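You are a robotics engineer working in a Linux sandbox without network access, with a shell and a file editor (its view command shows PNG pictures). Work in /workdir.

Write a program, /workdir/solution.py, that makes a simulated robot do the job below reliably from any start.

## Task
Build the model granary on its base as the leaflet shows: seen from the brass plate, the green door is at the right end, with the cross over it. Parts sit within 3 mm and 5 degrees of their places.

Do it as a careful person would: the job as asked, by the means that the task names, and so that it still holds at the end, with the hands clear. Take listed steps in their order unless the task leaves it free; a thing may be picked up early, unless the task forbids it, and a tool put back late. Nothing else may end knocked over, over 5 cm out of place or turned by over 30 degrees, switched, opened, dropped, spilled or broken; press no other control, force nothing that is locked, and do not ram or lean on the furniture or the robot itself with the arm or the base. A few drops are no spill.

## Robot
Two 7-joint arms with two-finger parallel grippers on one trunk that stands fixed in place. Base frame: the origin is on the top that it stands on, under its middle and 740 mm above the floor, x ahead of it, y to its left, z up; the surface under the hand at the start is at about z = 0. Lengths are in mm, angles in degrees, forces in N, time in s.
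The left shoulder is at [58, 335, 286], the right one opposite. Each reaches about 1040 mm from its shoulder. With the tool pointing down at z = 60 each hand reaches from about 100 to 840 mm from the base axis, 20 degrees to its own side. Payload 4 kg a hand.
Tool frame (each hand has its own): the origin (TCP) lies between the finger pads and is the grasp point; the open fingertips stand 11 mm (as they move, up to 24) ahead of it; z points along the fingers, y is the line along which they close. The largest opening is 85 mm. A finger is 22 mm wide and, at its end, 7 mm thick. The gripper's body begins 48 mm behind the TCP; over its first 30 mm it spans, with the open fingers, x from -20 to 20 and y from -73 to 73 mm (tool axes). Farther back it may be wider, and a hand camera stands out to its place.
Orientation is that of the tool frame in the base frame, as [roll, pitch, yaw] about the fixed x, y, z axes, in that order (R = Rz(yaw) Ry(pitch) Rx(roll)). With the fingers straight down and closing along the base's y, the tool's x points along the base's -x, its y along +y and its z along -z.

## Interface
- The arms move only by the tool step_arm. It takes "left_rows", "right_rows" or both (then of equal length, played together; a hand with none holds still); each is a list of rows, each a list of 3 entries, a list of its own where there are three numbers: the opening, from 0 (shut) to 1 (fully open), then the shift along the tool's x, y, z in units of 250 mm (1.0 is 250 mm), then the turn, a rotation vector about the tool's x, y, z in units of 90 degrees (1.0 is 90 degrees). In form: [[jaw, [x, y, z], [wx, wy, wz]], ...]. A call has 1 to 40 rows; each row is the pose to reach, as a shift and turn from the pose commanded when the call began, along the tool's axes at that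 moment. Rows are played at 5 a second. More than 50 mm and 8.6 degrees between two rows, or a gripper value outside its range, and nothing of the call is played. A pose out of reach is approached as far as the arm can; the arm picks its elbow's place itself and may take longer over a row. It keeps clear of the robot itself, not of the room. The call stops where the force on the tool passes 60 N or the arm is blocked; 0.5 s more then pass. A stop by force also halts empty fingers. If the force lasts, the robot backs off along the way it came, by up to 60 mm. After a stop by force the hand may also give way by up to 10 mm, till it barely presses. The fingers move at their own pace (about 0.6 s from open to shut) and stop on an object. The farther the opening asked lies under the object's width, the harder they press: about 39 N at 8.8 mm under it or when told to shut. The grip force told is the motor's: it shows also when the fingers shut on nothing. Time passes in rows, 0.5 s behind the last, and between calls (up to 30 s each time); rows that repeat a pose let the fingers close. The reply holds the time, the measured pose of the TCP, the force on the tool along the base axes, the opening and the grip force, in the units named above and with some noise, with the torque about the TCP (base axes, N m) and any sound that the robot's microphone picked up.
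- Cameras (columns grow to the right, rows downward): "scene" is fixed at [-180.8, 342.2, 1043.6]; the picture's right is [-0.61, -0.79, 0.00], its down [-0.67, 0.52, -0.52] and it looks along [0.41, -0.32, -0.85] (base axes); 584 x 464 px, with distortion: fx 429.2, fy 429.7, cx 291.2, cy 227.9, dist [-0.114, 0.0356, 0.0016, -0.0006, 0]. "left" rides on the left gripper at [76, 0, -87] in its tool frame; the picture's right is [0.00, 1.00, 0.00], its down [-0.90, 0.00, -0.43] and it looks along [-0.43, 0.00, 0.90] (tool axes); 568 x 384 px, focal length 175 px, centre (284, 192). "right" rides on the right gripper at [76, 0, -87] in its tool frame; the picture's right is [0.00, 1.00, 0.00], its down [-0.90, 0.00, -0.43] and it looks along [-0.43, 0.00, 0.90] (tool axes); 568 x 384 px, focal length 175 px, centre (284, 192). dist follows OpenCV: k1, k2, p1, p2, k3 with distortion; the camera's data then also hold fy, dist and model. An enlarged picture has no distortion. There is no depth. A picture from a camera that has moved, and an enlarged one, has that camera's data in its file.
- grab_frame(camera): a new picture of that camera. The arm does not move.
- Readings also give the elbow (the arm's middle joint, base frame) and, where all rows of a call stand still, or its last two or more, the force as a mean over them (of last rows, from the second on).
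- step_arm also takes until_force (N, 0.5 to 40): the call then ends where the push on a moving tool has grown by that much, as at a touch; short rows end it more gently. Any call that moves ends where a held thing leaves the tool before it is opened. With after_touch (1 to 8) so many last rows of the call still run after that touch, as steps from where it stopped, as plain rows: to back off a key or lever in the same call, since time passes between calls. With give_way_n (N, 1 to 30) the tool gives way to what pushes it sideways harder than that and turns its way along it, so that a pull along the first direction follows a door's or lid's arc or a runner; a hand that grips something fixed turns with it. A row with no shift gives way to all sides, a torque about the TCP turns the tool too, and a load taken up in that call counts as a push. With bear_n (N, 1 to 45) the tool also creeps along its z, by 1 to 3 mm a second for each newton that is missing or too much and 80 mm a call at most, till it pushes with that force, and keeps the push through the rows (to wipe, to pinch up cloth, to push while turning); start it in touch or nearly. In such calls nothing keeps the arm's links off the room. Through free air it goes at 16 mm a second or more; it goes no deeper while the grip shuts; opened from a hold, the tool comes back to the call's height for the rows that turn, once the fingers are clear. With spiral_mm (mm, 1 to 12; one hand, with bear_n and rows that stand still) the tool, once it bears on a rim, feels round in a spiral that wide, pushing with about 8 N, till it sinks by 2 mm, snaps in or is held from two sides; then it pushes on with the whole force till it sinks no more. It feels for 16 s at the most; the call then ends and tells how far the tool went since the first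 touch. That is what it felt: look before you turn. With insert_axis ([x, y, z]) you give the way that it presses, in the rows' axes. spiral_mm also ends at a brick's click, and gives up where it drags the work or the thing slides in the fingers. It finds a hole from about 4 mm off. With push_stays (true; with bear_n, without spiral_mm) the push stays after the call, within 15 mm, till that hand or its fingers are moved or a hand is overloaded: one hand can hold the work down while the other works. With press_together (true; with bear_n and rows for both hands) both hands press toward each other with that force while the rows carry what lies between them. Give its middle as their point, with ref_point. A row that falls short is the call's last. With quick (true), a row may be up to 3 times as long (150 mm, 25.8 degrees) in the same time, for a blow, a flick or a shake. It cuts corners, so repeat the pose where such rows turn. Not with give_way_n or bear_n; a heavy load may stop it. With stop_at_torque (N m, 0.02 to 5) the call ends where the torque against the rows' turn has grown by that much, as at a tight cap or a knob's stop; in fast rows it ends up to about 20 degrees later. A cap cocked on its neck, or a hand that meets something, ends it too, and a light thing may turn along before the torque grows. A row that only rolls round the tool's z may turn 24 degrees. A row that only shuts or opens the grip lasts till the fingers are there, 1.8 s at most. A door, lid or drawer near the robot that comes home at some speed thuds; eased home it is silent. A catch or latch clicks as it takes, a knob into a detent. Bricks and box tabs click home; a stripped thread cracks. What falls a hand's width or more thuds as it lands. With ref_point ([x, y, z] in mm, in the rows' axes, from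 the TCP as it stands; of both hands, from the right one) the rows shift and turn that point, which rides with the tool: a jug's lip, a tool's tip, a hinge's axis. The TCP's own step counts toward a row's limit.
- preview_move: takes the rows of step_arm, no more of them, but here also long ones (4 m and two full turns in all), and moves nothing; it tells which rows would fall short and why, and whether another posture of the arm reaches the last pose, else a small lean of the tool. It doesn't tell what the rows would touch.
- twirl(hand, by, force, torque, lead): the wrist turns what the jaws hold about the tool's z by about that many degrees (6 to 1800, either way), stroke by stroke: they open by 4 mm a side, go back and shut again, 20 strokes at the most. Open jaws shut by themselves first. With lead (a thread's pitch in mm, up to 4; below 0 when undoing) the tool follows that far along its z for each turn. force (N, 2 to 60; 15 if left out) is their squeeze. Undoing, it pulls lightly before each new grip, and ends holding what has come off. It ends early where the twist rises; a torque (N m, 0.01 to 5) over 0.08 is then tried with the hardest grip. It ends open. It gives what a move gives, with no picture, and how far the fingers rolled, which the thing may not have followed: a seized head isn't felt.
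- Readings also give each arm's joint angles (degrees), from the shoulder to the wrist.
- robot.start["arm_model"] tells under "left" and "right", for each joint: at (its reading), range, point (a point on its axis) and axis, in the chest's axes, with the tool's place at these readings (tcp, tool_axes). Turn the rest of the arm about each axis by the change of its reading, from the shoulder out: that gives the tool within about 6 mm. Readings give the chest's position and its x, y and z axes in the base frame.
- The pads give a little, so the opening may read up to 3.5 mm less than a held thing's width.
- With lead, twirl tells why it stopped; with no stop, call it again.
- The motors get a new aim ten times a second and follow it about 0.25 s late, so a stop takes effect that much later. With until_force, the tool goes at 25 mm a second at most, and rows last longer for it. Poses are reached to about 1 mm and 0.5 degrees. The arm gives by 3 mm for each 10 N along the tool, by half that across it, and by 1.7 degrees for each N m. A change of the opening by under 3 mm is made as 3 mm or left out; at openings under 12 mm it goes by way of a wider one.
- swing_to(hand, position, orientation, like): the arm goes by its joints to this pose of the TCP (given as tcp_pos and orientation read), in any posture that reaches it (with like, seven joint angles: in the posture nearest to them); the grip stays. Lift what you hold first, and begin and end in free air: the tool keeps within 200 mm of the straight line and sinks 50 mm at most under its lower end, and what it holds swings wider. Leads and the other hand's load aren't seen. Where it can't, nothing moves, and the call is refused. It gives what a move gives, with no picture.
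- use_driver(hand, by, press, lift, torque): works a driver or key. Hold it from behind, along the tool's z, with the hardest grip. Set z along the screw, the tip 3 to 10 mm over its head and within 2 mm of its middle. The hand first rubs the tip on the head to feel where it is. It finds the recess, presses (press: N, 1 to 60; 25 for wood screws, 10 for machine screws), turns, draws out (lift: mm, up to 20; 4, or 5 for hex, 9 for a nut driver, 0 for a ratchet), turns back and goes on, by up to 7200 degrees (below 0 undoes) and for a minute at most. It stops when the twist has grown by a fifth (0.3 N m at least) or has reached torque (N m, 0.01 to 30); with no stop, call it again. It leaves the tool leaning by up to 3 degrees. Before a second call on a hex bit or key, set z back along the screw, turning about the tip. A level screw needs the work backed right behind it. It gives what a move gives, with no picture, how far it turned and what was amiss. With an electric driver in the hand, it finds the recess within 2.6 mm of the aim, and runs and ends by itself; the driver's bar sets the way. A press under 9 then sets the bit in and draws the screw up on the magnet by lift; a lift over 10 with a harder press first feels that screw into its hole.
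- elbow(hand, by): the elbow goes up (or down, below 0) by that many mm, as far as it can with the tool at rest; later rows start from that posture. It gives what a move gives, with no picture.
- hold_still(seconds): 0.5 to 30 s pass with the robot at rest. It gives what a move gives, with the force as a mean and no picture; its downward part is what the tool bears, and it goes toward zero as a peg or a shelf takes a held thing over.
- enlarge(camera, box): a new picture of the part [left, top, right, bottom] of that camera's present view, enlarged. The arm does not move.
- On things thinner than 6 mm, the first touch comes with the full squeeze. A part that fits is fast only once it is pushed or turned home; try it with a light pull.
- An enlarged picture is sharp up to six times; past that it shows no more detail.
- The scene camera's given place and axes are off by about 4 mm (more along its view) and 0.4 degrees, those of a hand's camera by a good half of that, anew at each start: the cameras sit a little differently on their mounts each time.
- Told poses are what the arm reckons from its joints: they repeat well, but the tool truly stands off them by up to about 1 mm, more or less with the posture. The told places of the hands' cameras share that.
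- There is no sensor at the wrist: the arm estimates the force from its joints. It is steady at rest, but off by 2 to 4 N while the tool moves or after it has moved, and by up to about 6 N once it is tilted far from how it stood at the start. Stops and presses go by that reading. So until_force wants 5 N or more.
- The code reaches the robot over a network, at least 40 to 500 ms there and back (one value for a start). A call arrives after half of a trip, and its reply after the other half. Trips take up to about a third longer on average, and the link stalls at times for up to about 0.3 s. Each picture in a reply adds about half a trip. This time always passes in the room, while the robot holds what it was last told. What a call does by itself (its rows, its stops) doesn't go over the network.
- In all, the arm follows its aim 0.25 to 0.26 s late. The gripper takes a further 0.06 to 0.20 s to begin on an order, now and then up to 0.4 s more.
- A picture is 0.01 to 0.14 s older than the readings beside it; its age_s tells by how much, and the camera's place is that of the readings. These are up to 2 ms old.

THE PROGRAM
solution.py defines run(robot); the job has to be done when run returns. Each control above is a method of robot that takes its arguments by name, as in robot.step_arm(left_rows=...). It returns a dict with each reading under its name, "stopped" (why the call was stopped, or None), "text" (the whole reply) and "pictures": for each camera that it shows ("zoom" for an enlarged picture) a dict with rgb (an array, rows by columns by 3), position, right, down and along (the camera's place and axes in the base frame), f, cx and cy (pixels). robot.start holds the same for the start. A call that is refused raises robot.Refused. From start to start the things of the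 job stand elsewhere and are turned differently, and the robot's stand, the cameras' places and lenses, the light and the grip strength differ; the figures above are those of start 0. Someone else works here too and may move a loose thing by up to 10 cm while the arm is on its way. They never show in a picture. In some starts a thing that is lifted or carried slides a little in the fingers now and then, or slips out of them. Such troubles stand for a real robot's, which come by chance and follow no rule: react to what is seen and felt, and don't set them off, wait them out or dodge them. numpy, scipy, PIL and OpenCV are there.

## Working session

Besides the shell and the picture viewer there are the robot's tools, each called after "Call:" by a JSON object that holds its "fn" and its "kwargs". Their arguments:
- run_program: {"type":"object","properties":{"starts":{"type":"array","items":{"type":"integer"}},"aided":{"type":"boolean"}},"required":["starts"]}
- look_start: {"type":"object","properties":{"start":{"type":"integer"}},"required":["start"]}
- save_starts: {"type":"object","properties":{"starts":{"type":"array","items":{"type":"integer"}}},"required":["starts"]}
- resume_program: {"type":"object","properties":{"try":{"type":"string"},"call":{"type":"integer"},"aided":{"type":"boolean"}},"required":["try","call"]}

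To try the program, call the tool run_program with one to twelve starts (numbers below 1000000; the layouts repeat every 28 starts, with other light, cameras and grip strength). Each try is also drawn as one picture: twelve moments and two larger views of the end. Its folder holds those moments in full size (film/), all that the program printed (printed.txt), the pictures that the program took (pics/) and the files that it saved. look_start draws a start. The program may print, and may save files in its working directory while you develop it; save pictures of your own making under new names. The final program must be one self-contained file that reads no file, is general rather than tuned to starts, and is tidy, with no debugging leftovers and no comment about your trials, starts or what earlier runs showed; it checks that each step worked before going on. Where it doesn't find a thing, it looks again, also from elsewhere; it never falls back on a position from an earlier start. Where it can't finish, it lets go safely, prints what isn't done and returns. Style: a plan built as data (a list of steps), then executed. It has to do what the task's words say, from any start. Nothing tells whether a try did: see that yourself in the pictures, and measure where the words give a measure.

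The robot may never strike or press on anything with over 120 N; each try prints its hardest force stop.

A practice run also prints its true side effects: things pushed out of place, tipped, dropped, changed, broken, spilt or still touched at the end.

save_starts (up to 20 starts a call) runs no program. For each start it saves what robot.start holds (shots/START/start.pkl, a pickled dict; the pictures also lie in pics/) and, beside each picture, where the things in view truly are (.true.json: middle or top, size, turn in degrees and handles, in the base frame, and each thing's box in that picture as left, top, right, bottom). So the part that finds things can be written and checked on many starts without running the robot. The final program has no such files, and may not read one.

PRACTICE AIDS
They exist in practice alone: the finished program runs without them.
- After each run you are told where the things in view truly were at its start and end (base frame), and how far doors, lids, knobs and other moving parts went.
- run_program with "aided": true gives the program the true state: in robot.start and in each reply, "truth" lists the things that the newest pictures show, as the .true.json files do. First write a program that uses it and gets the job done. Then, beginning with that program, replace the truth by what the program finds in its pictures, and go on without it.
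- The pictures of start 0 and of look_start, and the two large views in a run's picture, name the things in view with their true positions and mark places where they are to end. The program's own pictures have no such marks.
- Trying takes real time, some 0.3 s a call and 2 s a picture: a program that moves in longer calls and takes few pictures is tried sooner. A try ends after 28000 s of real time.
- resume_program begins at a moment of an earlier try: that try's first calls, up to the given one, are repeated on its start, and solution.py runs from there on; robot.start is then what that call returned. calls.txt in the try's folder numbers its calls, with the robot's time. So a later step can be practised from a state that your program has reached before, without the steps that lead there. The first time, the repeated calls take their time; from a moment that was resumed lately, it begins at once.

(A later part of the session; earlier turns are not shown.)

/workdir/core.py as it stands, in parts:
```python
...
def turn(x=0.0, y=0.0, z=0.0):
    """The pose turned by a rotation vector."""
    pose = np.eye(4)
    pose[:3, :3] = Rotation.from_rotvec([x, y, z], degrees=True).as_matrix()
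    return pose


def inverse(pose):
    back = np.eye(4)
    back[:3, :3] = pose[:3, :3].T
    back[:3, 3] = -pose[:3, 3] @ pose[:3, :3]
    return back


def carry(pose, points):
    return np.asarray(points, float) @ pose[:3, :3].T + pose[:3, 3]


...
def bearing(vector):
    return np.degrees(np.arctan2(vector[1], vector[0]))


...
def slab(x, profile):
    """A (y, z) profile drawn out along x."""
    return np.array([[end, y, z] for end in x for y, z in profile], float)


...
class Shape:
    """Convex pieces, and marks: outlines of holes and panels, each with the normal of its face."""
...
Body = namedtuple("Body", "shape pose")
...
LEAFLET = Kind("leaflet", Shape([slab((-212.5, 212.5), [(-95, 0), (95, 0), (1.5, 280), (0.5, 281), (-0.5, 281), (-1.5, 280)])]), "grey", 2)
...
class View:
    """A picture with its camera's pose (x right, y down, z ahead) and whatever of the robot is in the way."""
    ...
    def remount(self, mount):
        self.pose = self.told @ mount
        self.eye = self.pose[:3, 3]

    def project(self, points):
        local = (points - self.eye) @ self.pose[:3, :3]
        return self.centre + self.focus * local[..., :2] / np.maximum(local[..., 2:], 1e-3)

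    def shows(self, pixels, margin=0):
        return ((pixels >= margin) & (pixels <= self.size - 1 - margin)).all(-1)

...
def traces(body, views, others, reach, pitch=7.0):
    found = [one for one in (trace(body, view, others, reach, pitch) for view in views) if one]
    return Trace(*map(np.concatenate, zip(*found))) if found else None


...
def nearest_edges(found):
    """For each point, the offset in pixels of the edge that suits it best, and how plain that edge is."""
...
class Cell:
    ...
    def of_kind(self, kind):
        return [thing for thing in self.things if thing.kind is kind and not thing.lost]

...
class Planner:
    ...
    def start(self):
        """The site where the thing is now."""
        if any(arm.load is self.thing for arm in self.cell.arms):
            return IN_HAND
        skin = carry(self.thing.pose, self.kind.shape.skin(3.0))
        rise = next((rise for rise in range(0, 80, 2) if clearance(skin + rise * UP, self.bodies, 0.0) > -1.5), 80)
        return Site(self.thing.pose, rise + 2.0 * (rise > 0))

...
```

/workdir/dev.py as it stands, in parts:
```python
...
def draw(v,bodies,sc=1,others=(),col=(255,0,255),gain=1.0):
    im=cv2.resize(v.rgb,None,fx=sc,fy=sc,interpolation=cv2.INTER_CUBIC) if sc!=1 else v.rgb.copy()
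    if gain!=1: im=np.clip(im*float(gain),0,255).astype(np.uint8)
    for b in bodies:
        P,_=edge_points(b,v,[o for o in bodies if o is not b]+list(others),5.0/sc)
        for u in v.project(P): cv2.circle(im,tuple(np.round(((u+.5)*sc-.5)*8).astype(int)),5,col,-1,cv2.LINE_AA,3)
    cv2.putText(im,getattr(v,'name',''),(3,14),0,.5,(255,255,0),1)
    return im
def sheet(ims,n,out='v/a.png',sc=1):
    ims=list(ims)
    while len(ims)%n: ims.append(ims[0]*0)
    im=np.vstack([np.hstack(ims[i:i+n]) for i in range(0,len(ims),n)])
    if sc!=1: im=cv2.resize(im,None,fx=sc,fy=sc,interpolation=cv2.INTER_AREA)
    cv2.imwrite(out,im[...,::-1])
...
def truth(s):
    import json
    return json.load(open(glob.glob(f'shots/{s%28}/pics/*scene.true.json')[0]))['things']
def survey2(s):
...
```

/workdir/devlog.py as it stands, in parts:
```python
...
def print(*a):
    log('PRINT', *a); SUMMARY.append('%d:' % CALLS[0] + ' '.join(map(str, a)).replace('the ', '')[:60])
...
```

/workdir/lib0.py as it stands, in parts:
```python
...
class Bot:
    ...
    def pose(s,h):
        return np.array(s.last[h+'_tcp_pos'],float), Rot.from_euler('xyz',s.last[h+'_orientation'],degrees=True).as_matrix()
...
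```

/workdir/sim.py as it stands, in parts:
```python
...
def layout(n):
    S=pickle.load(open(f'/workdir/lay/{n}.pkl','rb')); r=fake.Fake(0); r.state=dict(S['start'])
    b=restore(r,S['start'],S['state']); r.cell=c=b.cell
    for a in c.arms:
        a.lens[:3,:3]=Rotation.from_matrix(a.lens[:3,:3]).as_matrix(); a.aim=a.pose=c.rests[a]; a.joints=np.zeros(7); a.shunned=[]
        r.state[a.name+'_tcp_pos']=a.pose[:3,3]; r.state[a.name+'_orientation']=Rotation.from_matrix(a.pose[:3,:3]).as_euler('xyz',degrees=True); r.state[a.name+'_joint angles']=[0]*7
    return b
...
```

```bash
cd /workdir; cat src/l_run.py; cat devlog.py e10.py; cat build.sh
```

```text
# ---------------------------------------------------------------- carrying out the plan

MOVES, TROUBLES = 40, 8


class Builder:
    """Does the steps move by move, and tries again where one fails."""

    def __init__(self, robot):
        self.cell = Cell(robot)
        self.hands = Hands(self.cell)
        self.done, self.built = 0, {}

    def work(self):
        actions = {Survey: self.survey, MakeRoom: self.make_room, Put: self.put, Centre: self.centre}
        moves, troubles, lost = Counter(), Counter(), None
        while self.done < len(PLAN):
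            step = PLAN[self.done]
            moves[step.name] += 1
            if moves[step.name] > MOVES or troubles[step.name] >= TROUBLES:
                raise Trouble(f"no way is left for {step.name}")
            try:
                if lost:
                    thing, lost = lost, None
                    self.recover(thing)
                if actions[type(step)](step):
                    self.done += 1
                    for arm in self.cell.arms:
                        arm.shunned.clear()
            except Trouble as trouble:
                print(f"{step.name}: {trouble}")
                troubles[step.name] += 1
                lost = getattr(trouble, "thing", None)

    def recover(self, thing):
        """Find a thing again after it slipped or was moved."""
        for arm in self.cell.arms:
            if not (arm.load or self.cell.at_rest(arm)):
                arm.set_jaw(arm.width + GAP)
                arm.move(shift(z=40.0) @ arm.aim, 12.0)
        if thing not in self.held():
            self.cell.search(thing.carrier or thing)

    def held(self):
        return [arm.load for arm in self.cell.arms if arm.load]

    def loose(self):
        """The parts that are neither built in nor lost."""
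        return [part for kind in dict.fromkeys(step.kind for step in PUTS) for part in self.cell.of_kind(kind) if part.place is None]

    def frame(self, things):
        """The base's pose as some built things tell it."""
        planned, seen = (np.vstack([carry(getattr(thing, key), thing.shape.corners) for thing in things]) for key in ("place", "pose"))
        spreads = [(points - points.mean(0)) @ [1, 1j, 0] for points in (planned, seen)]
        return shift(*seen.mean(0)) @ turn(z=np.angle(np.vdot(*spreads), deg=True)) @ shift(*-planned.mean(0))

    def site(self, step):
        """Where a step's part belongs, going by the parts that guide it."""
        return Site(self.frame([self.built[name] for name in step.on]) @ step.place, step.rise)

    def survey(self, _):
        by_arm = self.cell.first_survey()
        self.cell.take_stock(by_arm)
        self.cell.orient(sum(by_arm.values(), []))
        self.built["base"], = self.cell.of_kind(BASE)
        return True

    def make_room(self, _):
        """Shift one thing that the parts built ahead of it would put out of easy reach; tells whether none is left."""
        for kind, count in {step.kind: k for k, step in enumerate(PUTS)}.items():
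            ahead = [Body(step.kind.shape, self.built["base"].pose @ step.place) for step in PUTS[:count]]
            gone = [part for part in self.loose() if part.kind in [step.kind for step in PUTS[:count + 1]]]
            for part in self.cell.of_kind(kind):
                now, later = Planner(self.cell, part.carrier or part), Planner(self.cell, part, gone, ahead)
                if part in self.held():
                    part.shifted = True
                    return self.hands.put_aside(part, ahead)
                if self.held() or now.thing.shifted:
                    continue
                if part.carrier:
                    leg = now.shunt(ahead)
                    if leg:
                        return self.hands.slide(part.carrier, leg)
                elif later.effort(now.start) > now.effort(now.start) + 2.5 and (leg := now.aside()):
                    return self.hands.pick(part, leg.pick)
        return True

    def put(self, step):
        """Make one move toward a step, first clearing away what lies on the base; tells whether its part is in."""
        base = self.built["base"]
        if base.lost:
            raise Lost(base)
        site = self.site(step)
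        loose = sorted(self.loose(), key=lambda part: apart(part.pose, site.pose)[0])
        strays = [part for part in loose if clearance(carry(part.pose, part.shape.corners) * [1, 1, 0] + 10 * UP, [base.body], 0.0) < -4.0]
        urgent = self.held() or [part for part in loose if part.unwanted] or strays
        parts = urgent or [part for part in loose if part.kind is step.kind]
        if not parts:
            raise Lost(next(thing for thing in self.cell.things if thing.kind is step.kind and thing.lost), "has not been found")
        for onward, part in itertools.product((True, False), parts):
            planner = Planner(self.cell, part)
            leg = part.kind is step.kind and not part.unwanted and planner.way(site) if onward else planner.aside()
            if not leg:
                continue
            if part not in self.held():
                return self.hands.pick(part, leg.pick)
            if leg.taker:
                return self.hands.hand_over(part, leg.put, leg.taker)
            return self.seat(part, leg.put, step) if leg.put.site is site else self.hands.set_down(part, leg.put)
        return self.clear_way(parts[0])

    def clear_way(self, part):
        """Choose what must go for the fingers to get at a part: a loose neighbour, or else what was built last."""
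        skin = carry(part.pose, part.shape.skin(5.0))
        neighbours = sorted((other for other in self.loose() if other is not part), key=lambda other: clearance(skin, [other.body], 200.0))
        names = [step.name for step in PLAN]
        built = [self.built[name] for name in names if name in self.built]
        for gone in ([], neighbours[:1], neighbours[:2], neighbours[:3], neighbours[:3] + built):
            planner = Planner(self.cell, part, gone)
            if planner.holds(planner.start):
                break
        else:
            gone = []
        if not gone:
            raise Trouble(f"the {part.kind.name} cannot be moved")
        blocker = gone[-1]
        blocker.place, blocker.carrier, blocker.unwanted = None, None, True
        if blocker in built:
            self.done = names.index(self.built.popitem()[0])

    def seat(self, part, hold, step):
        """Measure a step's guides, put its part in, and see that it sits in its place."""
        arm, guides = hold.arm, [self.built[name] for name in step.on]
        region = surroundings(Body(part.shape, hold.site.pose), 28.0)
        if not part.kind.small:
            region = np.vstack([region] + [surroundings(guide.body, 5.0) for guide in guides])
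        views = self.hands.approach(arm, hold.tool, (step.rise + HOVER) * UP, guides, region)
        for guide in guides:
            self.hands.measure(guide, views, (5, 5, 3, 0, 0, 2), (3, 3, 2, 0, 0, 1))
        site = self.site(step)
        self.hands.insert(arm, site)
        views = self.hands.two_views(arm, [part], surroundings(part.body, 15.0))
        self.hands.measure(part, views, (3, 3, 3, 3, 3, 3), (2, 2, 1, 1, 1, 2), site.pose)
        part.pose = nearest_alike(part.kind, part.pose, site.pose)
        error = offset(site.pose, part.pose)
        if np.linalg.norm(error[:2]) > 4.0 or abs(error[2]) > 3.0 or np.linalg.norm(error[3:5]) > 4.0:
            raise Trouble(f"the {part.kind.name} sits askew")
        part.place, part.carrier = step.place, self.built["base"]
        self.built[step.name] = part
        return True

    def centre(self, step):
        """Take up the play of a built part: shift it, with what stands on it, until it is true over the base."""
        base, group = self.built["base"], [self.built[name] for name in step.group]
        part = group[0]
        region = np.vstack([surroundings(thing.body, 5.0) for thing in (base, *group)])
        for _ in range(3):
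            leg = Planner(self.cell, part).leg(Site(part.pose, 0.0), Site(part.pose, 0.0))
            if leg is None:
                raise Trouble(f"the {part.kind.name} is out of reach")
            arm = leg.pick.arm
            arm.set_jaw(leg.pick.grasp.width + GAP)
            views = self.hands.approach(arm, leg.pick.tool, 90.0 * leg.pick.exit, [part, base], region)
            for thing in (base, part):
                self.hands.measure(thing, views, (4, 4, 2, 0, 0, 1), (2, 2, 1, 0, 0, 0.7))
            true = base.pose @ part.place
            if np.linalg.norm(carry(part.pose - true, part.shape.corners)[:, :2], axis=1).max() < step.within:
                break
            self.hands.shut_on(part, leg.pick)
            move = slid(part.pose, true) @ inverse(part.pose)
            arm.load = None
            arm.move(move @ arm.aim, 0.8, until_force=10.0)
            for thing in group:
                thing.pose = move @ thing.pose
            self.hands.release(arm, part, leg.pick.exit)
        return True


def run(robot):
    builder = Builder(robot)
    try:
        builder.work()
    except (Trouble, robot.Refused) as trouble:
        print(f"Stopped: {trouble}.  Not done: {', '.join(step.name for step in PLAN[builder.done:])}.")
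    else:
        print("The granary is built.")
    builder.hands.withdraw()


# ---- dev only
import pickle, time, sys, os, traceback, base64, zlib
np.set_printoptions(precision=2, suppress=True, linewidth=200)
KINDS = {k.name: k for k in list(globals().values()) if isinstance(k, Kind)}
SHAPES = {id(k.shape): k.name for k in KINDS.values()}
ARMS, CALLS, NOW, SAVE, TRUTH = [], [0], [0.0], [True], []
_print, SUMMARY = print, []
def log(*a):
    with open('log.txt', 'a') as f: _print('[%d %.0fs]' % (CALLS[0], NOW[0]), *a, file=f)
def print(*a):
    log('PRINT', *a); SUMMARY.append('%d:' % CALLS[0] + ' '.join(map(str, a)).replace('the ', '')[:60])
class Spy:
    def __init__(s, r):
        s.r, s.start, s.Refused = r, r.start, r.Refused
    def __getattr__(s, n):
        def call(**k):
            CALLS[0] += 1
            rep = getattr(s.r, n)(**k)
            NOW[0] = rep.get('time', NOW[0])
            if rep.get('stopped') or 'sound' in rep.get('text', ''):
                log('  ', n, 'STOP', (rep.get('stopped') or '')[:110], [l for l in rep['text'].split('\n') if 'sound' in l])
            if k.get('bear_n'): log('   BEAR', {a: b for a, b in rep.items() if not a.startswith(('left_', 'right_', 'chest')) and a not in ('text', 'pictures', 'truth', 'time')})
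            if n == 'preview_move' and any('short' in a for a in rep): log('   preview', rep['text'][:260].replace('\n', ' | '))
            with open('replies.txt', 'a') as f: _print('#%d' % CALLS[0], n, {a: (len(b) if a.endswith('rows') else b) for a, b in k.items()}, rep.get('text'), file=f)
            s.last = rep
            for t in rep.get('truth') or ():
                if 'centre' in t: TRUTH.append((CALLS[0], t))
            return rep
        return call
def viewdict(v):
    return dict(jpg=cv2.imencode('.png', v.rgb)[1], pose=v.told, focus=v.focus, centre=v.centre, mount=inverse(v.told) @ v.pose, tint=v.tint, **getattr(v, 'extra', {}))
_enlarge = Arm.enlarge
def enlarge(self, box_):
    before = self.pose
    v = _enlarge(self, box_)
    v.extra = dict(hand=self.name, tool=self.pose, width=self.width, arms=[(a.pose, a.elbow, a.width) for a in ARMS], n=CALLS[0],
                   load=self.load and (self.load.kind.name, self.held), before=before)
    if SAVE[0]:
        os.makedirs('views', exist_ok=True); pickle.dump(viewdict(v), open('views/%04d.pkl' % CALLS[0], 'wb'))
    return v
Arm.enlarge = enlarge
_init = Arm.__init__
def init(self, *a):
    _init(self, *a); ARMS.append(self)
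Arm.__init__ = init
FITS = []
_fit = fit
def fit(body, views, others, wide, fine):
    f = _fit(body, views, others, wide, fine)
    if len(views) <= 3 and sys._getframe(1).f_code.co_name not in ('recognise', 'review'):
        FITS.append(dict(kind=SHAPES.get(id(body.shape)), prior=body.pose, pose=f.pose, views=[v.extra['n'] for v in views], wide=wide, fine=fine, support=f.support,
                         others=[(SHAPES[id(b.shape)], b.pose) for b in others if id(b.shape) in SHAPES], who=sys._getframe(1).f_code.co_name, screens=[len(v.screens) for v in views]))
        log('   fit#%d' % (len(FITS) - 1), FITS[-1]['who'], FITS[-1]['kind'], 'moved', offset(body.pose, f.pose), 'su %.2f n %d' % (f.support, f.count))
        pickle.dump(FITS, open('fits.pkl', 'wb'))
    return f
def wrap_method(cls, name, before=None, after=None):
    old = getattr(cls, name)
    def new(self, *a, **k):
        if before: before(self, *a, **k)
        r = old(self, *a, **k)
        if after: after(self, r, *a, **k)
        return r
    setattr(cls, name, new)
def tilt_of(p): return np.degrees(np.arccos(np.clip(-p[2, 2], -1, 1)))
wrap_method(Hands, 'take_hold', lambda s, part, h: log(' pick', part.kind.name, part.pose[:3, 3], h.arm.name, 'cost %.1f tilt %.0f width %.1f rise %.0f' % (h.cost, tilt_of(h.tool), h.grasp.width, h.site.rise), 'exit', h.exit))
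wrap_method(Hands, 'set_down', lambda s, part, h: log(' set_down', part.kind.name, h.site.pose[:3, 3], 'up', h.site.pose[:3, 2], 'cost %.1f tilt %.0f' % (h.cost, tilt_of(h.tool))))
wrap_method(Hands, 'hand_over', lambda s, part, g, t: log(' hand_over', part.kind.name, g.arm.name, g.tool[:3, 3], g.tool[:3, 2], t.tool[:3, 2]))
wrap_method(Hands, 'slide', lambda s, rack, leg: log(' slide', rack.kind.name, offset(rack.pose, leg.put.site.pose)), lambda s, r, rack, leg: log(' slid, left', offset(rack.pose, leg.put.site.pose)))
wrap_method(Builder, 'clear_way', None, lambda s, r, part: log(' clear_way', part.kind.name, [t.kind.name for t in s.cell.things if t.unwanted]))
wrap_method(Hands, 'descend', None, lambda s, r, arm, tool, step: log('   descend short %.1f' % r, 'err', offset(tool, arm.pose), 'F', arm.force))
wrap_method(Arm, 'set_jaw', None, lambda s, r, w: log('   jaw %.1f -> %.1f %.0fN' % (w, s.width, s.squeeze), 'F', s.force) if s.squeeze > 5 else None)
wrap_method(Builder, 'seat', None, lambda s, r, part, hold, step: log(' placed', step.name, 'off', offset(s.site(step).pose, part.pose), 'in base', (inverse(s.built['base'].pose) @ part.pose)[:3, 3]))
wrap_method(Arm, 'home_in', None, lambda s, r, goal, *a: log('   home_in err', offset(goal, s.pose)))
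wrap_method(Arm, 'watch_load', lambda s, stopped: log('   SLIP', s.load.kind.name, 'at', (s.pose @ s.held)[:3, 3], 'width %.1f' % s.width) if s.load and (s.width < s.grasp.width - 4 or 'left the tool' in (stopped or '')) else None)
wrap_method(Cell, 'search', lambda s, t: log(' search', t.kind.name, t.pose[:3, 3]), lambda s, r, t: log(' found', t.kind.name, t.pose[:3, 3], 'up', t.pose[:3, 2], 'lost', [t.kind.name for t in s.things if t.lost]))
for m in ('put', 'make_room'): wrap_method(Builder, m, lambda s, step: (keep(s, step.name), log('STEP', step.name)))
wrap_method(Builder, 'recover', lambda s, thing: keep(s, 'recover'))
def snapshot(b):
    T = b.cell.things
    ix = lambda t: None if t is None else T.index(t)
    return dict(calls=CALLS[0], done=b.done, things=[(t.kind.name, t.pose, t.place, ix(t.carrier)) for t in T], lost=[t.lost for t in T], more=[{k: v for k, v in t.__dict__.items() if k not in ('kind', 'shape', 'carrier')} for t in T], built={n: ix(t) for n, t in b.built.items()},
                cell={k: getattr(b.cell, k) for k in ('corners', 'bounds')}, rests=[b.cell.rests[a] for a in b.cell.arms],
                arms=[dict({k: v for k, v in a.__dict__.items() if k not in ('robot', 'column', 'load', 'grasp')}, load=ix(a.load), grasp=a.grasp and tuple(a.grasp)) for a in b.cell.arms])
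def restore(robot, start, S):
    robot.start = start
    b = Builder(robot); c = b.cell
    c.things = [Thing(KINDS[n], p) for n, p, _, _ in S['things']]
    for t, (_, _, place, k) in zip(c.things, S['things']): t.place, t.carrier = place, None if k is None else c.things[k]
    [setattr(t, 'lost', l) or setattr(t, 'sunk', 12.0 * bool(t.carrier)) for t, l in zip(c.things, S['lost'])]; [t.__dict__.update(d) for t, d in zip(c.things, S.get('more', ()))]; b.built = {n: c.things[k] for n, k in S['built'].items()}
    c.__dict__.update(S['cell']); c.rests = dict(zip(c.arms, S['rests']))
    for a, d in zip(c.arms, S['arms']):
        a.__dict__.update(d); a.load = None if d['load'] is None else c.things[d['load']]; a.grasp = d['grasp'] and Grasp(*d['grasp'])
    CALLS[0] = S['calls']; b.done = S.get('done', next((k for k, st in enumerate(PLAN) if isinstance(st, Put) and st.name not in b.built), len(PLAN)))
    return b
def keep(b, name):
    if name == 'end': pickle.dump(TRUTH, open('truth.pkl', 'wb'))
    os.makedirs('states', exist_ok=True); pickle.dump(snapshot(b), open('states/%04d_%s.pkl' % (CALLS[0], name.replace(' ', '_')), 'wb'))
wrap_method(Builder, 'centre', lambda s, step: (keep(s, step.name), log('STEP', step.name)), lambda s, r, step: log(' centred', [offset(s.built['base'].pose @ s.built[n].place, s.built[n].pose) for n in step.group[:1]]))
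wrap_method(Arm, 'untwist', lambda s: log('   untwist', s.name, s.joints.round()), lambda s, r: log('        ->', s.joints.round()))
_run = run
def run(robot):
    robot=Spy(robot); pickle.dump(robot.start,open('start.pkl','wb')); B=[]
    wrap_method(Builder,'prepare',lambda b: B.append(b),lambda b,r: log('missing',[t.kind.name for t in b.cell.things if t.lost],[offset(np.eye(4),a.mount) for a in b.cell.arms]))
    try: _run(robot)
    except Exception: print('CRASH'); log(traceback.format_exc())
    keep(B[0],'end'); _print('built',len(B[0].built)-1,'t %.0f'%NOW[0],' | '.join(SUMMARY)[-500:])
#!/bin/sh
cd /workdir; cat src/*.py > core.py
```

```bash
cd /workdir; cat dev.py rs.py; cat t38.py; cat lg.sh; ls; ls runs 2>/dev/null | tail -30
```

```text
from core import *
import pickle, glob, os
from scipy.optimize import least_squares
np.set_printoptions(precision=2,suppress=True,linewidth=160)
def loadview(f,mount=np.eye(4)):
    d=pickle.load(open(f,'rb')); P=d['pose']
    v=View(dict(rgb=d['rgb'],right=P[:3,0],down=P[:3,1],along=P[:3,2],position=P[:3,3],f=d['focus'],cx=d['centre'][0]+.5,cy=d['centre'][1]+.5),mount,[Body(s,d['tool']) for s in gripper(d['width'])])
    v.told=P; v.tool=d['tool']; v.name=f.split('/')[-1][:-4]; v.d=d; return v
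def draw(v,bodies,sc=1,others=(),col=(255,0,255),gain=1.0):
    im=cv2.resize(v.rgb,None,fx=sc,fy=sc,interpolation=cv2.INTER_CUBIC) if sc!=1 else v.rgb.copy()
    if gain!=1: im=np.clip(im*float(gain),0,255).astype(np.uint8)
    for b in bodies:
        P,_=edge_points(b,v,[o for o in bodies if o is not b]+list(others),5.0/sc)
        for u in v.project(P): cv2.circle(im,tuple(np.round(((u+.5)*sc-.5)*8).astype(int)),5,col,-1,cv2.LINE_AA,3)
    cv2.putText(im,getattr(v,'name',''),(3,14),0,.5,(255,255,0),1)
    return im
def sheet(ims,n,out='v/a.png',sc=1):
    ims=list(ims)
    while len(ims)%n: ims.append(ims[0]*0)
    im=np.vstack([np.hstack(ims[i:i+n]) for i in range(0,len(ims),n)])
    if sc!=1: im=cv2.resize(im,None,fx=sc,fy=sc,interpolation=cv2.INTER_AREA)
    cv2.imwrite(out,im[...,::-1])
def vray(v,u,w): return unit(v.pose[:3,:3]@np.array([(u-v.centre[0])/v.focus,(w-v.centre[1])/v.focus,1]))
def vonz(v,u,w,z): d=vray(v,u,w); return v.eye+d*(z-v.eye[2])/d[2]
def vtri(*obs):
    A=np.zeros((3,3)); b=np.zeros(3)
    for v,u,w in obs:
        d=vray(v,u,w); M=np.eye(3)-np.outer(d,d); A+=M; b+=M@v.eye
    return np.linalg.solve(A,b)
def ba(fn,par,pose,views,slack=(1,1,0,0,0,1),mount=None,fixed=(),reaches=(10,6,4,3),pervis=0.4,others=()):
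    """fit shape parameters, pose, (mount) and a small offset per camera pose"""
    par=dict(par); keys=[k for k in par if k not in fixed]; ax=freedom(slack,pose)
    groups=sorted({tuple(v.tool[:3,3].round(0)) for v in views}); gi=[groups.index(tuple(v.tool[:3,3].round(0))) for v in views]
    base=[v.told if mount is not None else v.pose.copy() for v in views]
    x0=np.concatenate([[par[k] for k in keys],np.zeros(ax.shape[1]),np.zeros(6),np.zeros(3*len(groups))]); x=x0.copy()
    n1=len(keys); n2=n1+ax.shape[1]; cache={}
    def state(x):
        key=tuple(x[:n1])
        if key not in cache: cache[key]=fn(**{**par,**dict(zip(keys,x[:n1]))})
        M=nudge(np.eye(4),x[n2:n2+6]) if mount is not None else np.eye(4)
        for v,b,g in zip(views,base,gi):
            v.pose=shift(*x[n2+6+3*g:n2+9+3*g])@b@M; v.eye=v.pose[:3,3]
        return Body(cache[key],nudge(pose,ax@x[n1:n2])),M
    for reach in reaches:
        body,_=state(x); meas=[]
        for v in views:
            t=trace(body,v,list(others),reach,9.0)
            if t is None: meas.append(None); continue
            o,m=nearest_edges(t); k=m>.3
            meas.append((t.pixels[k]+t.normals[k]*o[k,None],t.points[k],np.sqrt(m[k]),t.normals[k]))
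        def res(x):
            body,_=state(x); E=carry(body.pose,body.shape.edges[:,:2]); out=[]
            for v,m in zip(views,meas):
                if m is None or not len(m[0]): continue
                px,P,w,nr=m; d=E[:,1]-E[:,0]; Q=v.project(E); dq=unit(Q[:,1]-Q[:,0])
                t=np.clip(((P[:,None]-E[:,0])*d).sum(2)/(d*d).sum(1),0,1)
                dist=np.linalg.norm(P[:,None]-E[:,0]-t[...,None]*d,axis=2)+5*np.abs(nr@dq.T)
                e=dist.argmin(1); n=dq[e]@np.array([[0,1],[-1,0.]]); n*=np.sign((n*nr).sum(1))[:,None]
                out.append(((px-Q[e,0])*n).sum(1)*w)
            out+= [(x[:n1]-x0[:n1])/10,x[n2:n2+6]/[3,3,3,.3,.3,.3],x[n2+6:]/pervis*3]
            return np.concatenate(out)
        for it in range(4):
            r=res(x); J=np.stack([(res(x+1e-2*e)-r)/1e-2 for e in np.eye(len(x))],1); J[np.abs(J)>60]=0
            w=1/(1+(r/(reach/4))**2); npri=len(x)-ax.shape[1]; w[-npri:]=1
            x=x-np.linalg.solve((J.T*w)@J+1e-3*np.eye(len(x)),(J.T*w)@r)
    body,M=state(x); par.update(zip(keys,x[:n1]))
    print({k:round(float(v),2) for k,v in par.items()}); print('pose',body.pose[:3,3],offset(np.eye(4),body.pose)[3:],'medres',np.median(np.abs(r)).round(2),'view offs rms',x[n2+6:].std().round(2))
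    if mount is not None: print('mount',x[n2:n2+6], 'offs',x[n2+6:])
    return par,body,M
def toview(d,mount=np.eye(4)):
    P=d['pose']; v=View(dict(rgb=d['rgb'],right=P[:3,0],down=P[:3,1],along=P[:3,2],position=P[:3,3],f=d['focus'],cx=d['centre'][0]+.5,cy=d['centre'][1]+.5),mount,[Body(s,d['tool']) for s in gripper(d['width'])])
    v.tool=d['tool']; v.d=d; v.hand=d['hand']; v.name=d['hand']; return v
def survey(s):
    D=pickle.load(open(sorted(glob.glob(f'runs/*_start{s}/survey.pkl'))[-1],'rb'))
    return [toview(d) for d in D if 'fingers' not in d],[toview(d) for d in D if 'fingers' in d]
def truth(s):
    import json
    return json.load(open(glob.glob(f'shots/{s%28}/pics/*scene.true.json')[0]))['things']
def survey2(s):
    "fake cell and the views of a saved first survey"
    import fake
    D=pickle.load(open(sorted(glob.glob(f'runs/*_start{s}/survey2.pkl'))[-1],'rb'))
    r=fake.Fake(s); r.start=D['start']; r.state=dict(r.start); c=Cell(r); r.cell=c
    W={a:[] for a in c.arms}
    for d in D['views']:
        v=toview(d)
        for a,(p,e,w) in zip(c.arms,d['arms']): a.pose,a.elbow,a.width=p,e,w
        arm=[a for a in c.arms if a.name==d['hand']][0]; W[arm].append(c.screened(arm,v))
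    return r,c,W
KINDS={k.name:k for k in globals().values() if isinstance(k,Kind)}
def loadfound(s):
    r,c,W=survey2(s); T,M=pickle.load(open(f'/tmp/found{s}.pkl','rb'))
    c.things=[Thing(KINDS[n],p) for n,p in T]
    for a,m in zip(c.arms,M):
        a.mount=m; a.tint=table_tint(W[a])
        for v in W[a]: v.remount(m); v.tint=a.tint
    return r,c,W
def mosaic(c,V,level=5,cell=1.25):
    g=Grid(c.corners.min(0),c.corners.max(0),cell); acc=0; w=0
    for v in V:
        ok=(~ndimage.binary_dilation(v.silhouette(v.screens),iterations=3)).astype(np.float32)
        wt=g.rectify(v,ok,level)*( (v.eye[2]/np.linalg.norm(np.dstack([g.points-v.eye[:2],np.full(g.points.shape[:2],v.eye[2])]),axis=2))**20)
        acc=acc+g.rectify(v,v.rgb.astype(np.float32),level)*wt[...,None]; w=w+wt
    im=np.clip(acc/(w[...,None]+1e-9),0,255).astype(np.uint8).copy()
    for th in c.things:
        p=((carry(th.pose,th.shape.corners)[:,:2]-g.low)/cell).astype(np.int32); cv2.polylines(im,[cv2.convexHull(p)],True,(255,0,255),1)
    return np.ascontiguousarray(im.transpose(1,0,2)[::-1,::-1])
def runview(run,n,screens=3):
    d=pickle.load(open(f'{run}/views/{n:04d}.pkl','rb')); d['rgb']=cv2.imdecode(d['jpg'],-1); v=toview(d,d['mount']); v.tint=d['tint']; v.name=f"{n} {d['hand']}"
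    if d['load'] and screens>2: v.screens.append(Body(KINDS[d['load'][0]].shape,d['tool']@d['load'][1]))
    return v
def showfits(run,ids,cols=3,gain=1.3,prior=False,sc=1):
    F=pickle.load(open(f'{run}/fits.pkl','rb')); ims=[]
    for i in ids:
        f=F[i]
        for n,k in zip(f['views'],f['screens']):
            v=runview(run,n,k); v.name=f"#{i} {v.name} {f['kind']} su {f['support']:.2f}"
            ims.append(draw(v,[Body(KINDS[f['kind']].shape,f['prior' if prior else 'pose'])],others=[Body(KINDS[a].shape,b) for a,b in f['others']],gain=gain))
    sheet(ims,min(cols,len(ims)),sc=sc)
"offline: restore a saved state with the fake robot"
import sys,glob,pickle
src=open('/workdir/core.py').read()+open('/workdir/devlog.py').read()
exec(compile(src,'core+devlog','exec'))
log=lambda *a: None
import fake
SAVE[0]=False
def state(run,which=-1):
    run=sorted(glob.glob('/workdir/runs/'+run))[-1]
    f=sorted(glob.glob(run+'/states/*.pkl'))[which] if isinstance(which,int) else sorted(glob.glob(run+'/states/*%s*.pkl'%which))[0]
    r=fake.Fake(0); st=pickle.load(open(run+'/start.pkl','rb')); r.state=dict(st)
    b=restore(r,st,pickle.load(open(f,'rb'))); r.cell=b.cell
    for a in b.cell.arms:
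        r.state[a.name+'_tcp_pos']=a.pose[:3,3]; r.state[a.name+'_orientation']=Rotation.from_matrix(a.pose[:3,:3]).as_euler('xyz',degrees=True)
    return b
def views_of(run,b,lo,hi):
    run=sorted(glob.glob('/workdir/runs/'+run))[-1]; c=b.cell; W={a:[] for a in c.arms}
    old=[(a.pose,a.elbow,a.width) for a in c.arms]
    for f in sorted(glob.glob(run+'/views/*.pkl')):
        if lo<=int(f[-8:-4])<=hi:
            d=pickle.load(open(f,'rb')); P=d['pose']; arm=[a for a in c.arms if a.name==d['hand']][0]
            v=View(dict(rgb=cv2.imdecode(d['jpg'],-1),right=P[:3,0],down=P[:3,1],along=P[:3,2],position=P[:3,3],f=d['focus'],cx=d['centre'][0]+.5,cy=d['centre'][1]+.5),arm.mount,[Body(s,d['tool']) for s in gripper(d['width'])])
            v.tint=arm.tint; v.extra=d; v.name='%d %s'%(d['n'],d['hand'])
            for a,(p,e,w) in zip(c.arms,d['arms']): a.pose,a.elbow,a.width=p,e,w
            W[arm].append(c.screened(arm,v))
    for a,(p,e,w) in zip(c.arms,old): a.pose,a.elbow,a.width=p,e,w
    return W
def crops(V,p,bodies,half=45,sc=3,n=4,images=None):
    import dev; ims=[]
    for k,v in enumerate(V):
        u=v.project(np.array(p,float))
        if v.shows(u,5):
            if images is not None: keep=v.rgb; v.rgb=(np.clip(images[k]@np.array([[0,1,0],[1,0,0],[1,1,0],[1,1,1.]]),0,1)*255).astype(np.uint8)
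            im=cv2.copyMakeBorder(dev.draw(v,bodies,sc=sc),half*sc,half*sc,half*sc,half*sc,cv2.BORDER_CONSTANT); x,y=(u*sc).astype(int)
            if images is not None: v.rgb=keep
            im=im[y:y+2*half*sc,x:x+2*half*sc].copy(); cv2.putText(im,v.name,(3,14),0,.5,(255,0,255),1); ims.append(im)
    return ims
print=__import__('builtins').print
from dg import *
b=layout(24); c=b.cell; L=c.of_kind(LEAFLET)[0]
r,c2,W=dev.survey2(24); ims=[]
for a,a2 in zip(c.arms,c2.arms):
    for v in W[a2]:
        v.remount(a.mount)
        if v.shows(v.project(carry(L.pose,[212,-60,100])),10): ims.append(dev.draw(v,[dev.Body(dev.LEAFLET.shape,L.pose)],gain=1.2))
print(len(ims)); dev.sheet(ims[:6],3,sc=.85)
#!/bin/sh
# lg.sh RUN from to
awk -v a=$2 -v b=$3 '{n=substr($1,2)+0} n>=a&&n<=b' runs/$1/log.txt | grep -v untwist | grep -v -- '-> \[' | sed 's/  */ /g; s/the force on the tool changed by.*/touch/' | cut -c1-150
bak
build.sh
core.py
dev.py
devlog.py
devtail.py
dg.py
e1.py
e10.py
e11.py
e12.py
e2.py
e3.py
e4.py
e5.py
e6.py
e7.py
e8.py
e9.py
ed.py
emb.py
ev.py
fake.py
geo.py
lay
lg.sh
lib0.py
m1.py
m2.py
m3.py
m4.py
m5.py
map.py
mk.sh
mklay.py
mont.py
mountL0.pkl
mountR0.pkl
pics
rs.py
runs
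sf.py
shots
sim.py
solution.py
src
start0
t1.py
t10.py
t11.py
t12.py
t13.py
t14.py
t15.py
t16.py
t2.py
t20.py
t21.py
t3.py
t30.py
t31.py
t32.py
t33.py
t34.py
t35.py
t36.py
t37.py
t38.py
t4.py
t5.py
t6.py
t7.py
t8.py
t9.py
ts.py
v
016_start2
016_start3
017_start12
017_start14
017_start16
017_start17
017_start18
017_start19
017_start20
017_start4
017_start5
017_start6
017_start8
017_start9
018_start0
019_start10
019_start12
019_start13
019_start17
019_start18
019_start19
019_start20
019_start21
019_start23
019_start25
019_start6
019_start7
020_start0
021_start0
022_start0
```

```bash
cd /workdir; cat sim.py ev.py e12.py emb.py ed.py; cat sf.py
```

```text
"offline: the whole plan with a kinematic robot and no vision. sim.py LAYOUT.. ; layouts come from lay/N.pkl"
from rs import *
import rs, dev
def layout(n):
    S=pickle.load(open(f'/workdir/lay/{n}.pkl','rb')); r=fake.Fake(0); r.state=dict(S['start'])
    b=restore(r,S['start'],S['state']); r.cell=c=b.cell
    for a in c.arms:
        a.lens[:3,:3]=Rotation.from_matrix(a.lens[:3,:3]).as_matrix(); a.aim=a.pose=c.rests[a]; a.joints=np.zeros(7); a.shunned=[]
        r.state[a.name+'_tcp_pos']=a.pose[:3,3]; r.state[a.name+'_orientation']=Rotation.from_matrix(a.pose[:3,:3]).as_euler('xyz',degrees=True); r.state[a.name+'_joint angles']=[0]*7
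    return b
OUT=[]
Hands.measure=lambda *a,**k: None
Hands.measure_load=lambda *a,**k: None
Hands.tell_tenon=lambda *a: None
_centre=Builder.centre
Builder.centre=lambda s,st: _centre(s,st._replace(within=-1))
rs.keep=lambda *a: None
rs.print=lambda *a: OUT.append('['+' '.join(map(str,a)).replace('the ','')+']')
def pre(s,part,h): h.arm.block=h.grasp.width; OUT.append('%s:%s%.0f/%.0f'%(part.kind.name[:3],h.arm.name[0],h.cost,tilt_of(h.tool))+'x'*(h.exit is not UP)) if h.cost>3 or part.kind.cargo or '-v' in sys.argv else None
wrap_method(Hands,'shut_on',pre)
wrap_method(Hands,'release',lambda s,arm,*a: setattr(arm,'block',0))
wrap_method(Hands,'slide',lambda s,rack,leg: OUT.append('SLIDE'+str(offset(rack.pose,leg.put.site.pose)[[0,1,5]].round())))
wrap_method(Hands,'set_down',lambda s,part,h: OUT.append('DOWN '+part.kind.name[:3]+str(h.site.pose[:2,3].round())+('' if h.site.pose[2,2]>.9 else 'lying')))
wrap_method(Hands,'hand_over',lambda s,part,g,t: OUT.append('PASS '+part.kind.name[:3]+str(g.tool[:3,3].round())+'%.0f>%.0f'%(g.grasp.width,t.grasp.width)))
wrap_method(Builder,'clear_way',lambda s,part: OUT.append('CLEAR '+part.kind.name[:3]))
_explore=explore
def explore(*a):
    t=time.time()
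    for v in _explore(*a): OUT.append('rrt%d/%.0fs'%(len(v),time.time()-t)); yield v
    OUT.append('rrtX/%.0fs'%(time.time()-t))
rs.explore=explore
def go(b,name):
    OUT.clear(); t=time.time()
    try: b.work()
    except Trouble as e: OUT.append('FAIL '+str(e))
    print(name,'%.0fs'%(time.time()-t),' '.join(k for i,k in enumerate(OUT) if i==0 or k!=OUT[i-1])[:700],flush=True)
if __name__=='__main__':
  for n in [a for a in sys.argv[1:] if a[0]!='-']:
    b=layout(n); b.done=1; go(b,n)
"true errors of the built parts in the base frame: ev.py RUNGLOB [-m: also my measuring error]"
from rs import *
MID={'pillar':38.5,'capstone':5.5,'floor':18.3,'door gable':42,'plain gable':42,'wall':32.5,'roof':28.7,'cross':30,'pinnacle':27}
for run in sorted(glob.glob('/workdir/runs/'+sys.argv[1])):
    if not os.path.exists(run+'/truth.pkl'): continue
    T=pickle.load(open(run+'/truth.pkl','rb')); S=pickle.load(open(sorted(glob.glob(run+'/states/*end.pkl'))[-1],'rb'))
    base=S['things'][S['built']['base']][1].copy(); tb=[t for n,t in T if t['name']=='granary base'][-1]; db=base[:2,3]-tb['centre'][:2]
    base[:2,3]-=db-np.clip(db,-.5,.5); base[2,3]=0; out=[]; worst=0
    for st in PLAN:
        if st.name in S['built']:
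            kind,pose=S['things'][S['built'][st.name]][:2]; mine=carry(pose,[0,0,MID[kind]])
            c=[t for n,t in T if kind.split()[-1] in t['name'].split()[-1] and np.linalg.norm(np.subtract(t['centre'],mine))<14]
            if not c: out.append(st.name[:4]+'?'); continue
            e=carry(inverse(base),c[-1]['centre'])-carry(st.place,[0,0,MID[kind]]); worst=max(worst,np.linalg.norm(e))
            if np.linalg.norm(e)>1.6 or c[-1]['tilt']>1: out.append('%s(%.1f %.1f %.1f%s)'%(st.name[:4],*e,' t%d'%c[-1]['tilt'] if c[-1]['tilt']>1 else '')+('m'+str((mine-c[-1]['centre']).round(1)) if '-m' in sys.argv else ''))
    print(run.split('/')[-1][4:],len(S['built'])-1,'worst %.1f'%worst,' '.join(out))
def from_layout(robot,n):
    S=pickle.loads(zlib.decompress(base64.b64decode(LAY[n]))); b=restore(robot,robot.start,S); c=b.cell
    for a in c.arms:
        a.read(robot.start); a.aim=a.pose; a.jaw=85.
        s=a.polar_now(); h=a.raised(s,335.); a.follow(a.arc(s,h)+a.arc(h,h*[1,1,1,0,0,0])); a.untwist()
    return b
def run(robot):
    robot=Spy(robot); b=from_layout(robot,0); c=b.cell; L,R=c.arms
    for kind,at,way in ((TRAY,(55,-46.5,0),(0,1,0)),(GABLE_RACK,(90,35,0),(0,-1,0)),(WALL_RACK,(110.6,0,0),(-1,0,0))):
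        T=c.of_kind(kind)[0]; arm=R; arm.set_jaw(0.0); O=c.obstacles(arm); best=[]
        for S in T.kind.symmetries:
          for sg in (1,-1):
            m=np.array([1,sg,1]); w=(T.pose@S)[:3,:3]@(m*way); p=carry(T.pose@S,m*at)-w*20+4*UP
            for yaw in (0,180):
                tool=shift(*p)@turn(z=bearing(w)+yaw)@DOWN@shift(z=-fingertip(0))
                if c.room(arm,tool,arm.hand(tool,0),O,6)>=6: best.append((arm.postures([tool])[0][0],len(best),tool,w))
        if not best: _print(kind.name,'no pose'); continue
        _,_,tool,w=min(best); reg=surroundings(T.body,30.); V=b.approach(arm,tool,130*UP,[T],reg); b.measure(T,V,(5,5,0,0,0,4),(3,3,0,0,0,3)); before=T.pose
        arm.move(tool,12.,until_force=8); r=arm.move(shift(*w*22)@tool,1.5,until_force=12); p1=arm.pose; f=arm.force; arm.move(tool,8.); arm.move(shift(z=130)@tool,15.)
        b.measure(T,b.two_views(arm,[T],reg),(14,14,0,0,0,12),(3,3,0,0,0,3)); _print(kind.name,str(r)[:40],f,'went',apart(tool,p1),offset(before,T.pose))
import sys,pickle,zlib,base64
print('LAY =',{int(n):base64.b64encode(zlib.compress(pickle.dumps(pickle.load(open(f'/workdir/lay/{n}.pkl','rb'))['state']))) for n in sys.argv[1:]})
def sub(f,a,b,n=1):
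    f=f if '/' in f or f.endswith('.py') else __import__('glob').glob(f'/workdir/src/{f}_*.py')[0]
    s=open(f).read(); assert s.count(a)>=1,(f,a); assert n!=1 or s.count(a)==1,('many',f,a); open(f,'w').write(s.replace(a,b))
def func(f,name,new):
    "replace a def (method or function) by name"
    import re
    f=__import__('glob').glob(f'/workdir/src/{f}_*.py')[0]; L=open(f).read().split('\n')
    i=[k for k,l in enumerate(L) if re.match(r'\s*(def|class) %s[(:]'%name,l)]; assert len(i)==1,(name,i); i=i[0]
    ind=len(L[i])-len(L[i].lstrip()); j=i+1
    while j<len(L) and (not L[j].strip() or len(L[j])-len(L[j].lstrip())>ind): j+=1
    while not L[j-1].strip(): j-=1
    if new is None:
        while j<len(L) and not L[j].strip(): j+=1
    open(f,'w').write('\n'.join(L[:i]+([] if new is None else new.strip('\n').split('\n'))+L[j:]))
from dev import *
import sys
a=[x for x in sys.argv[2:] if not x.startswith('-')]
run=sorted(glob.glob('runs/'+sys.argv[1]))[-1]
if '-v' in sys.argv: sheet([draw(runview(run,int(n)),[],gain=1.3) for n in a],min(len(a),2 if len(a)<5 else 3),sc=1 if len(a)<5 else .75)
else: showfits(run,list(map(int,a)),2 if '-2' in sys.argv else 3,prior='-p' in sys.argv,sc=1 if '-2' in sys.argv else .75)
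```

```bash
cd /workdir; export OMP_NUM_THREADS=1; cat dg.py | head -40; cat > t39.py <<'E'
from dg import *
ims=[]
for s in (24,22,20):
    b=layout(s); c=b.cell; L=c.of_kind(LEAFLET)[0]
    r,c2,W=dev.survey2(s); V=[]
    for a,a2 in zip(c.arms,c2.arms):
        for v in W[a2]:
            v.remount(a.mount); V.append(v)
    print(s,L.pose[:3,3],bearing(L.pose[:,0]),[ (t['name'],t.get('centre'),t.get('size'),t.get('turn')) for t in dev.truth(s) if 'lea' in t['name']])
    sc=[v.shows(v.project(carry(L.pose,[[x,0,250] for x in (-212,212)])),10).sum() for v in V]
    for k in np.argsort(sc)[::-1][:2]: ims.append(dev.draw(V[k],[dev.Body(dev.LEAFLET.shape,L.pose)],gain=1.2))
    v=View(r.start['pictures']['scene']); im=dev.draw(v,[dev.Body(dev.LEAFLET.shape,L.pose)],sc=2); u=(v.project(carry(L.pose,[0,0,140]))*2).astype(int)
    im=cv2.copyMakeBorder(im,400,400,400,400,0); ims.append(im[u[1]+400-192:u[1]+400+192,u[0]+400-284:u[0]+400+284])
dev.sheet(ims,3,sc=.9)
E
python t39.py
```

```text
from sim import *
import collections
def upto(n,name):
    b=layout(n)
    for st in PLAN:
        if st.name==name: return b,st
        if not isinstance(st,Put): continue
        s=b.site(st); p=min([t for t in b.cell.of_kind(st.kind) if t.place is None],key=lambda t:apart(t.pose,s.pose)[0]); p.pose,p.place,p.carrier=s.pose,st.place,b.built['base']; b.built[st.name]=p
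def why(c,P,arm,T,w,way):
    for share in (0,.2,.6,1):
        pose=shift(*share*way)@T; hand=[Body(s,pose) for s in (*gripper(w+GAP),gripper(w)[0])]+[Body(CAMERA_CASE,pose)]; O=P.obstacles[arm]
        (st,),(el,)=arm.postures([pose]); fore=np.linspace(el,carry(pose,-WRIST*UP),5); cs=np.vstack([carry(b.pose,b.shape.corners) for b in hand])
        if not np.isfinite(st): return 'posture%g'%share
        if not c.within_bounds(cs) or not c.within_bounds(fore,40): return 'bounds'
        if clearance(fore,O.tall,70)<70: return 'forearm'
        if min(lowest(hand[1]),lowest(hand[-1]))<6: return 'low'
        for b in O.bodies:
            if c.room(arm,pose,hand[:-1],Obstacles([b],carry(b.pose,b.shape.skin(5.0 if b.shape.radius<160 else 14.)),[]),3)<1.5: return SHAPES.get(id(b.shape),'robot')+'%g'%share
def diag(b,part,site):
    c=b.cell; P=Planner(c,part)
    for arm in c.arms:
        tools,st=P.strains(arm,part.kind.grasps,site); res=collections.Counter(); ok=[]
        for k,j in np.argwhere(np.isfinite(st)):
            g=part.kind.grasps[k]; T=tools[k,j]; way=(max(site.rise,engagement(Body(part.shape,site.pose),T,g.width,UP))+HOVER)*UP; t=P.tightness(arm,T,g.width,way)
            if np.isfinite(t): ok.append('%.1f+%.1f+%.1f/%d'%(g.cost,st[k,j],t,round(tilt_of(T))))
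            else: res[why(c,P,arm,T,g.width,way)]+=1
        print('  ',arm.name,'of',st.size,dict(res),len(ok),sorted(ok,key=lambda s:eval(s.split('/')[0]))[:5])
if __name__=='__main__':
    b,st=upto(sys.argv[1],sys.argv[2])
    for p in b.cell.of_kind(st.kind):
        if p.place is None:
            print('pick',p.pose[:3,3],bearing(p.pose[:,0]),p.pose[:3,2]); diag(b,p,Planner(b.cell,p).start)
            print('put',b.site(st).pose[:3,3]); diag(b,p,b.site(st))
            if p.carrier: print('rack',p.carrier.pose[:3,3],bearing(p.carrier.pose[:,0])); diag(b,p.carrier,Site(p.carrier.pose,0))
24 [566.76 373.93   0.  ] 3.8986545095088414 []
22 [648.05 117.88   0.  ] -30.781926342289896 []Traceback (most recent call last):
  File "/workdir/t39.py", line 5, in <module>
    r,c2,W=dev.survey2(s); V=[]
           ~~~~~~~~~~~^^^
  File "/workdir/dev.py", line 82, in survey2
    D=pickle.load(open(sorted(glob.glob(f'runs/*_start{s}/survey2.pkl'))[-1],'rb'))
                       ~~~~~~~~~~~~~~~~~~~~~~~~~~~~~~~~~~~~~~~~~~~~~~~~~^^^^
IndexError: list index out of range
```

View /workdir/v/a.png

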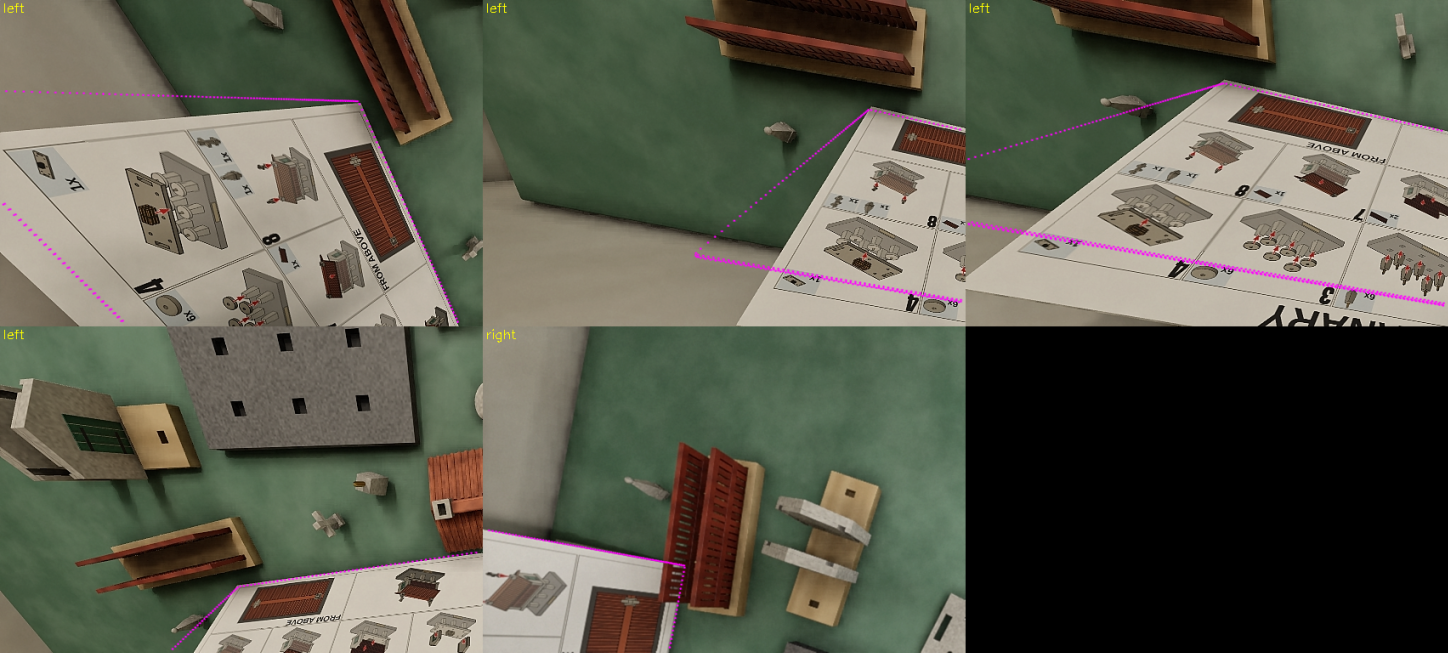

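```bash
cd /workdir; export OMP_NUM_THREADS=1; cat > t39.py <<'E'
from dg import *
ims=[]
for s in (24,22):
    b=layout(s); c=b.cell; L=c.of_kind(LEAFLET)[0]
    r,c2,W=dev.survey2(s); V=[]
    for a,a2 in zip(c.arms,c2.arms):
        for v in W[a2]:
            v.remount(a.mount); V.append(v)
    P=L.pose
    if (P[:3,1]@P[:3,3])<0: P=P@turn(z=180)
    best=[]
    for ang in range(45,90,1):
        t=np.radians(ang); sh=dev.Shape([slab((-212.5,212.5),[(-95,0),(-92,0),(-92+260*np.cos(t),260*np.sin(t)),(-95+260*np.cos(t),260*np.sin(t))])])
        f=dev.traces(dev.Body(sh,P),V,[],4); o,m=nearest_edges(f); loc=carry(inverse(P),f.points); k=(np.abs(loc[:,0])>212)&(loc[:,2]>30)
        best.append((round(float(m[k].mean()),2),ang))
    print(s,sorted(best)[::-1][:5]); t=np.radians(max(best)[1]); best=[]
    for ln in range(220,340,2):
        sh=dev.Shape([slab((-212.5,212.5),[(-95,0),(-92,0),(-92+ln*np.cos(t),ln*np.sin(t)),(-95+ln*np.cos(t),ln*np.sin(t))])])
        f=dev.traces(dev.Body(sh,P),V,[],4); o,m=nearest_edges(f); loc=carry(inverse(P),f.points); k=(loc[:,2]>ln*np.sin(t)-.1)
        best.append((round(float(m[k].sum()/(k.sum()+5)),2),ln))
    print(sorted(best)[::-1][:5]); ln=300
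    sh=dev.Shape([slab((-212.5,212.5),[(-95,0),(-92,0),(-92+ln*np.cos(t),ln*np.sin(t)),(-95+ln*np.cos(t),ln*np.sin(t))])])
    sc=[v.shows(v.project(carry(P,[[x,y,z] for x in (-212,212) for y,z in ((-30,250),(-60,100),(60,0))])),10).sum() for v in V]
    for k in np.argsort(sc)[::-1][:2]: ims.append(dev.draw(V[k],[dev.Body(sh,P)],gain=1.2))
    v=dev.View(r.start['pictures']['scene']); im=dev.draw(v,[dev.Body(sh,P)],sc=2); u=(v.project(carry(L.pose,[0,0,140]))*2).astype(int)
    im=cv2.copyMakeBorder(im,400,400,400,400,0); ims.append(im[u[1]+400-192:u[1]+400+192,u[0]+400-284:u[0]+400+284])
dev.sheet(ims,3,sc=.9)
E
python t39.py
```

```text
24 [(0.89, 61), (0.81, 60), (0.76, 59), (0.72, 62), (0.7, 57)]
[(0.83, 272), (0.63, 270), (0.62, 302), (0.55, 304), (0.52, 274)]
22 [(0.71, 62), (0.69, 63), (0.67, 65), (0.67, 64), (0.67, 61)]
[(0.77, 302), (0.69, 270), (0.57, 304), (0.56, 272), (0.54, 280)]
```

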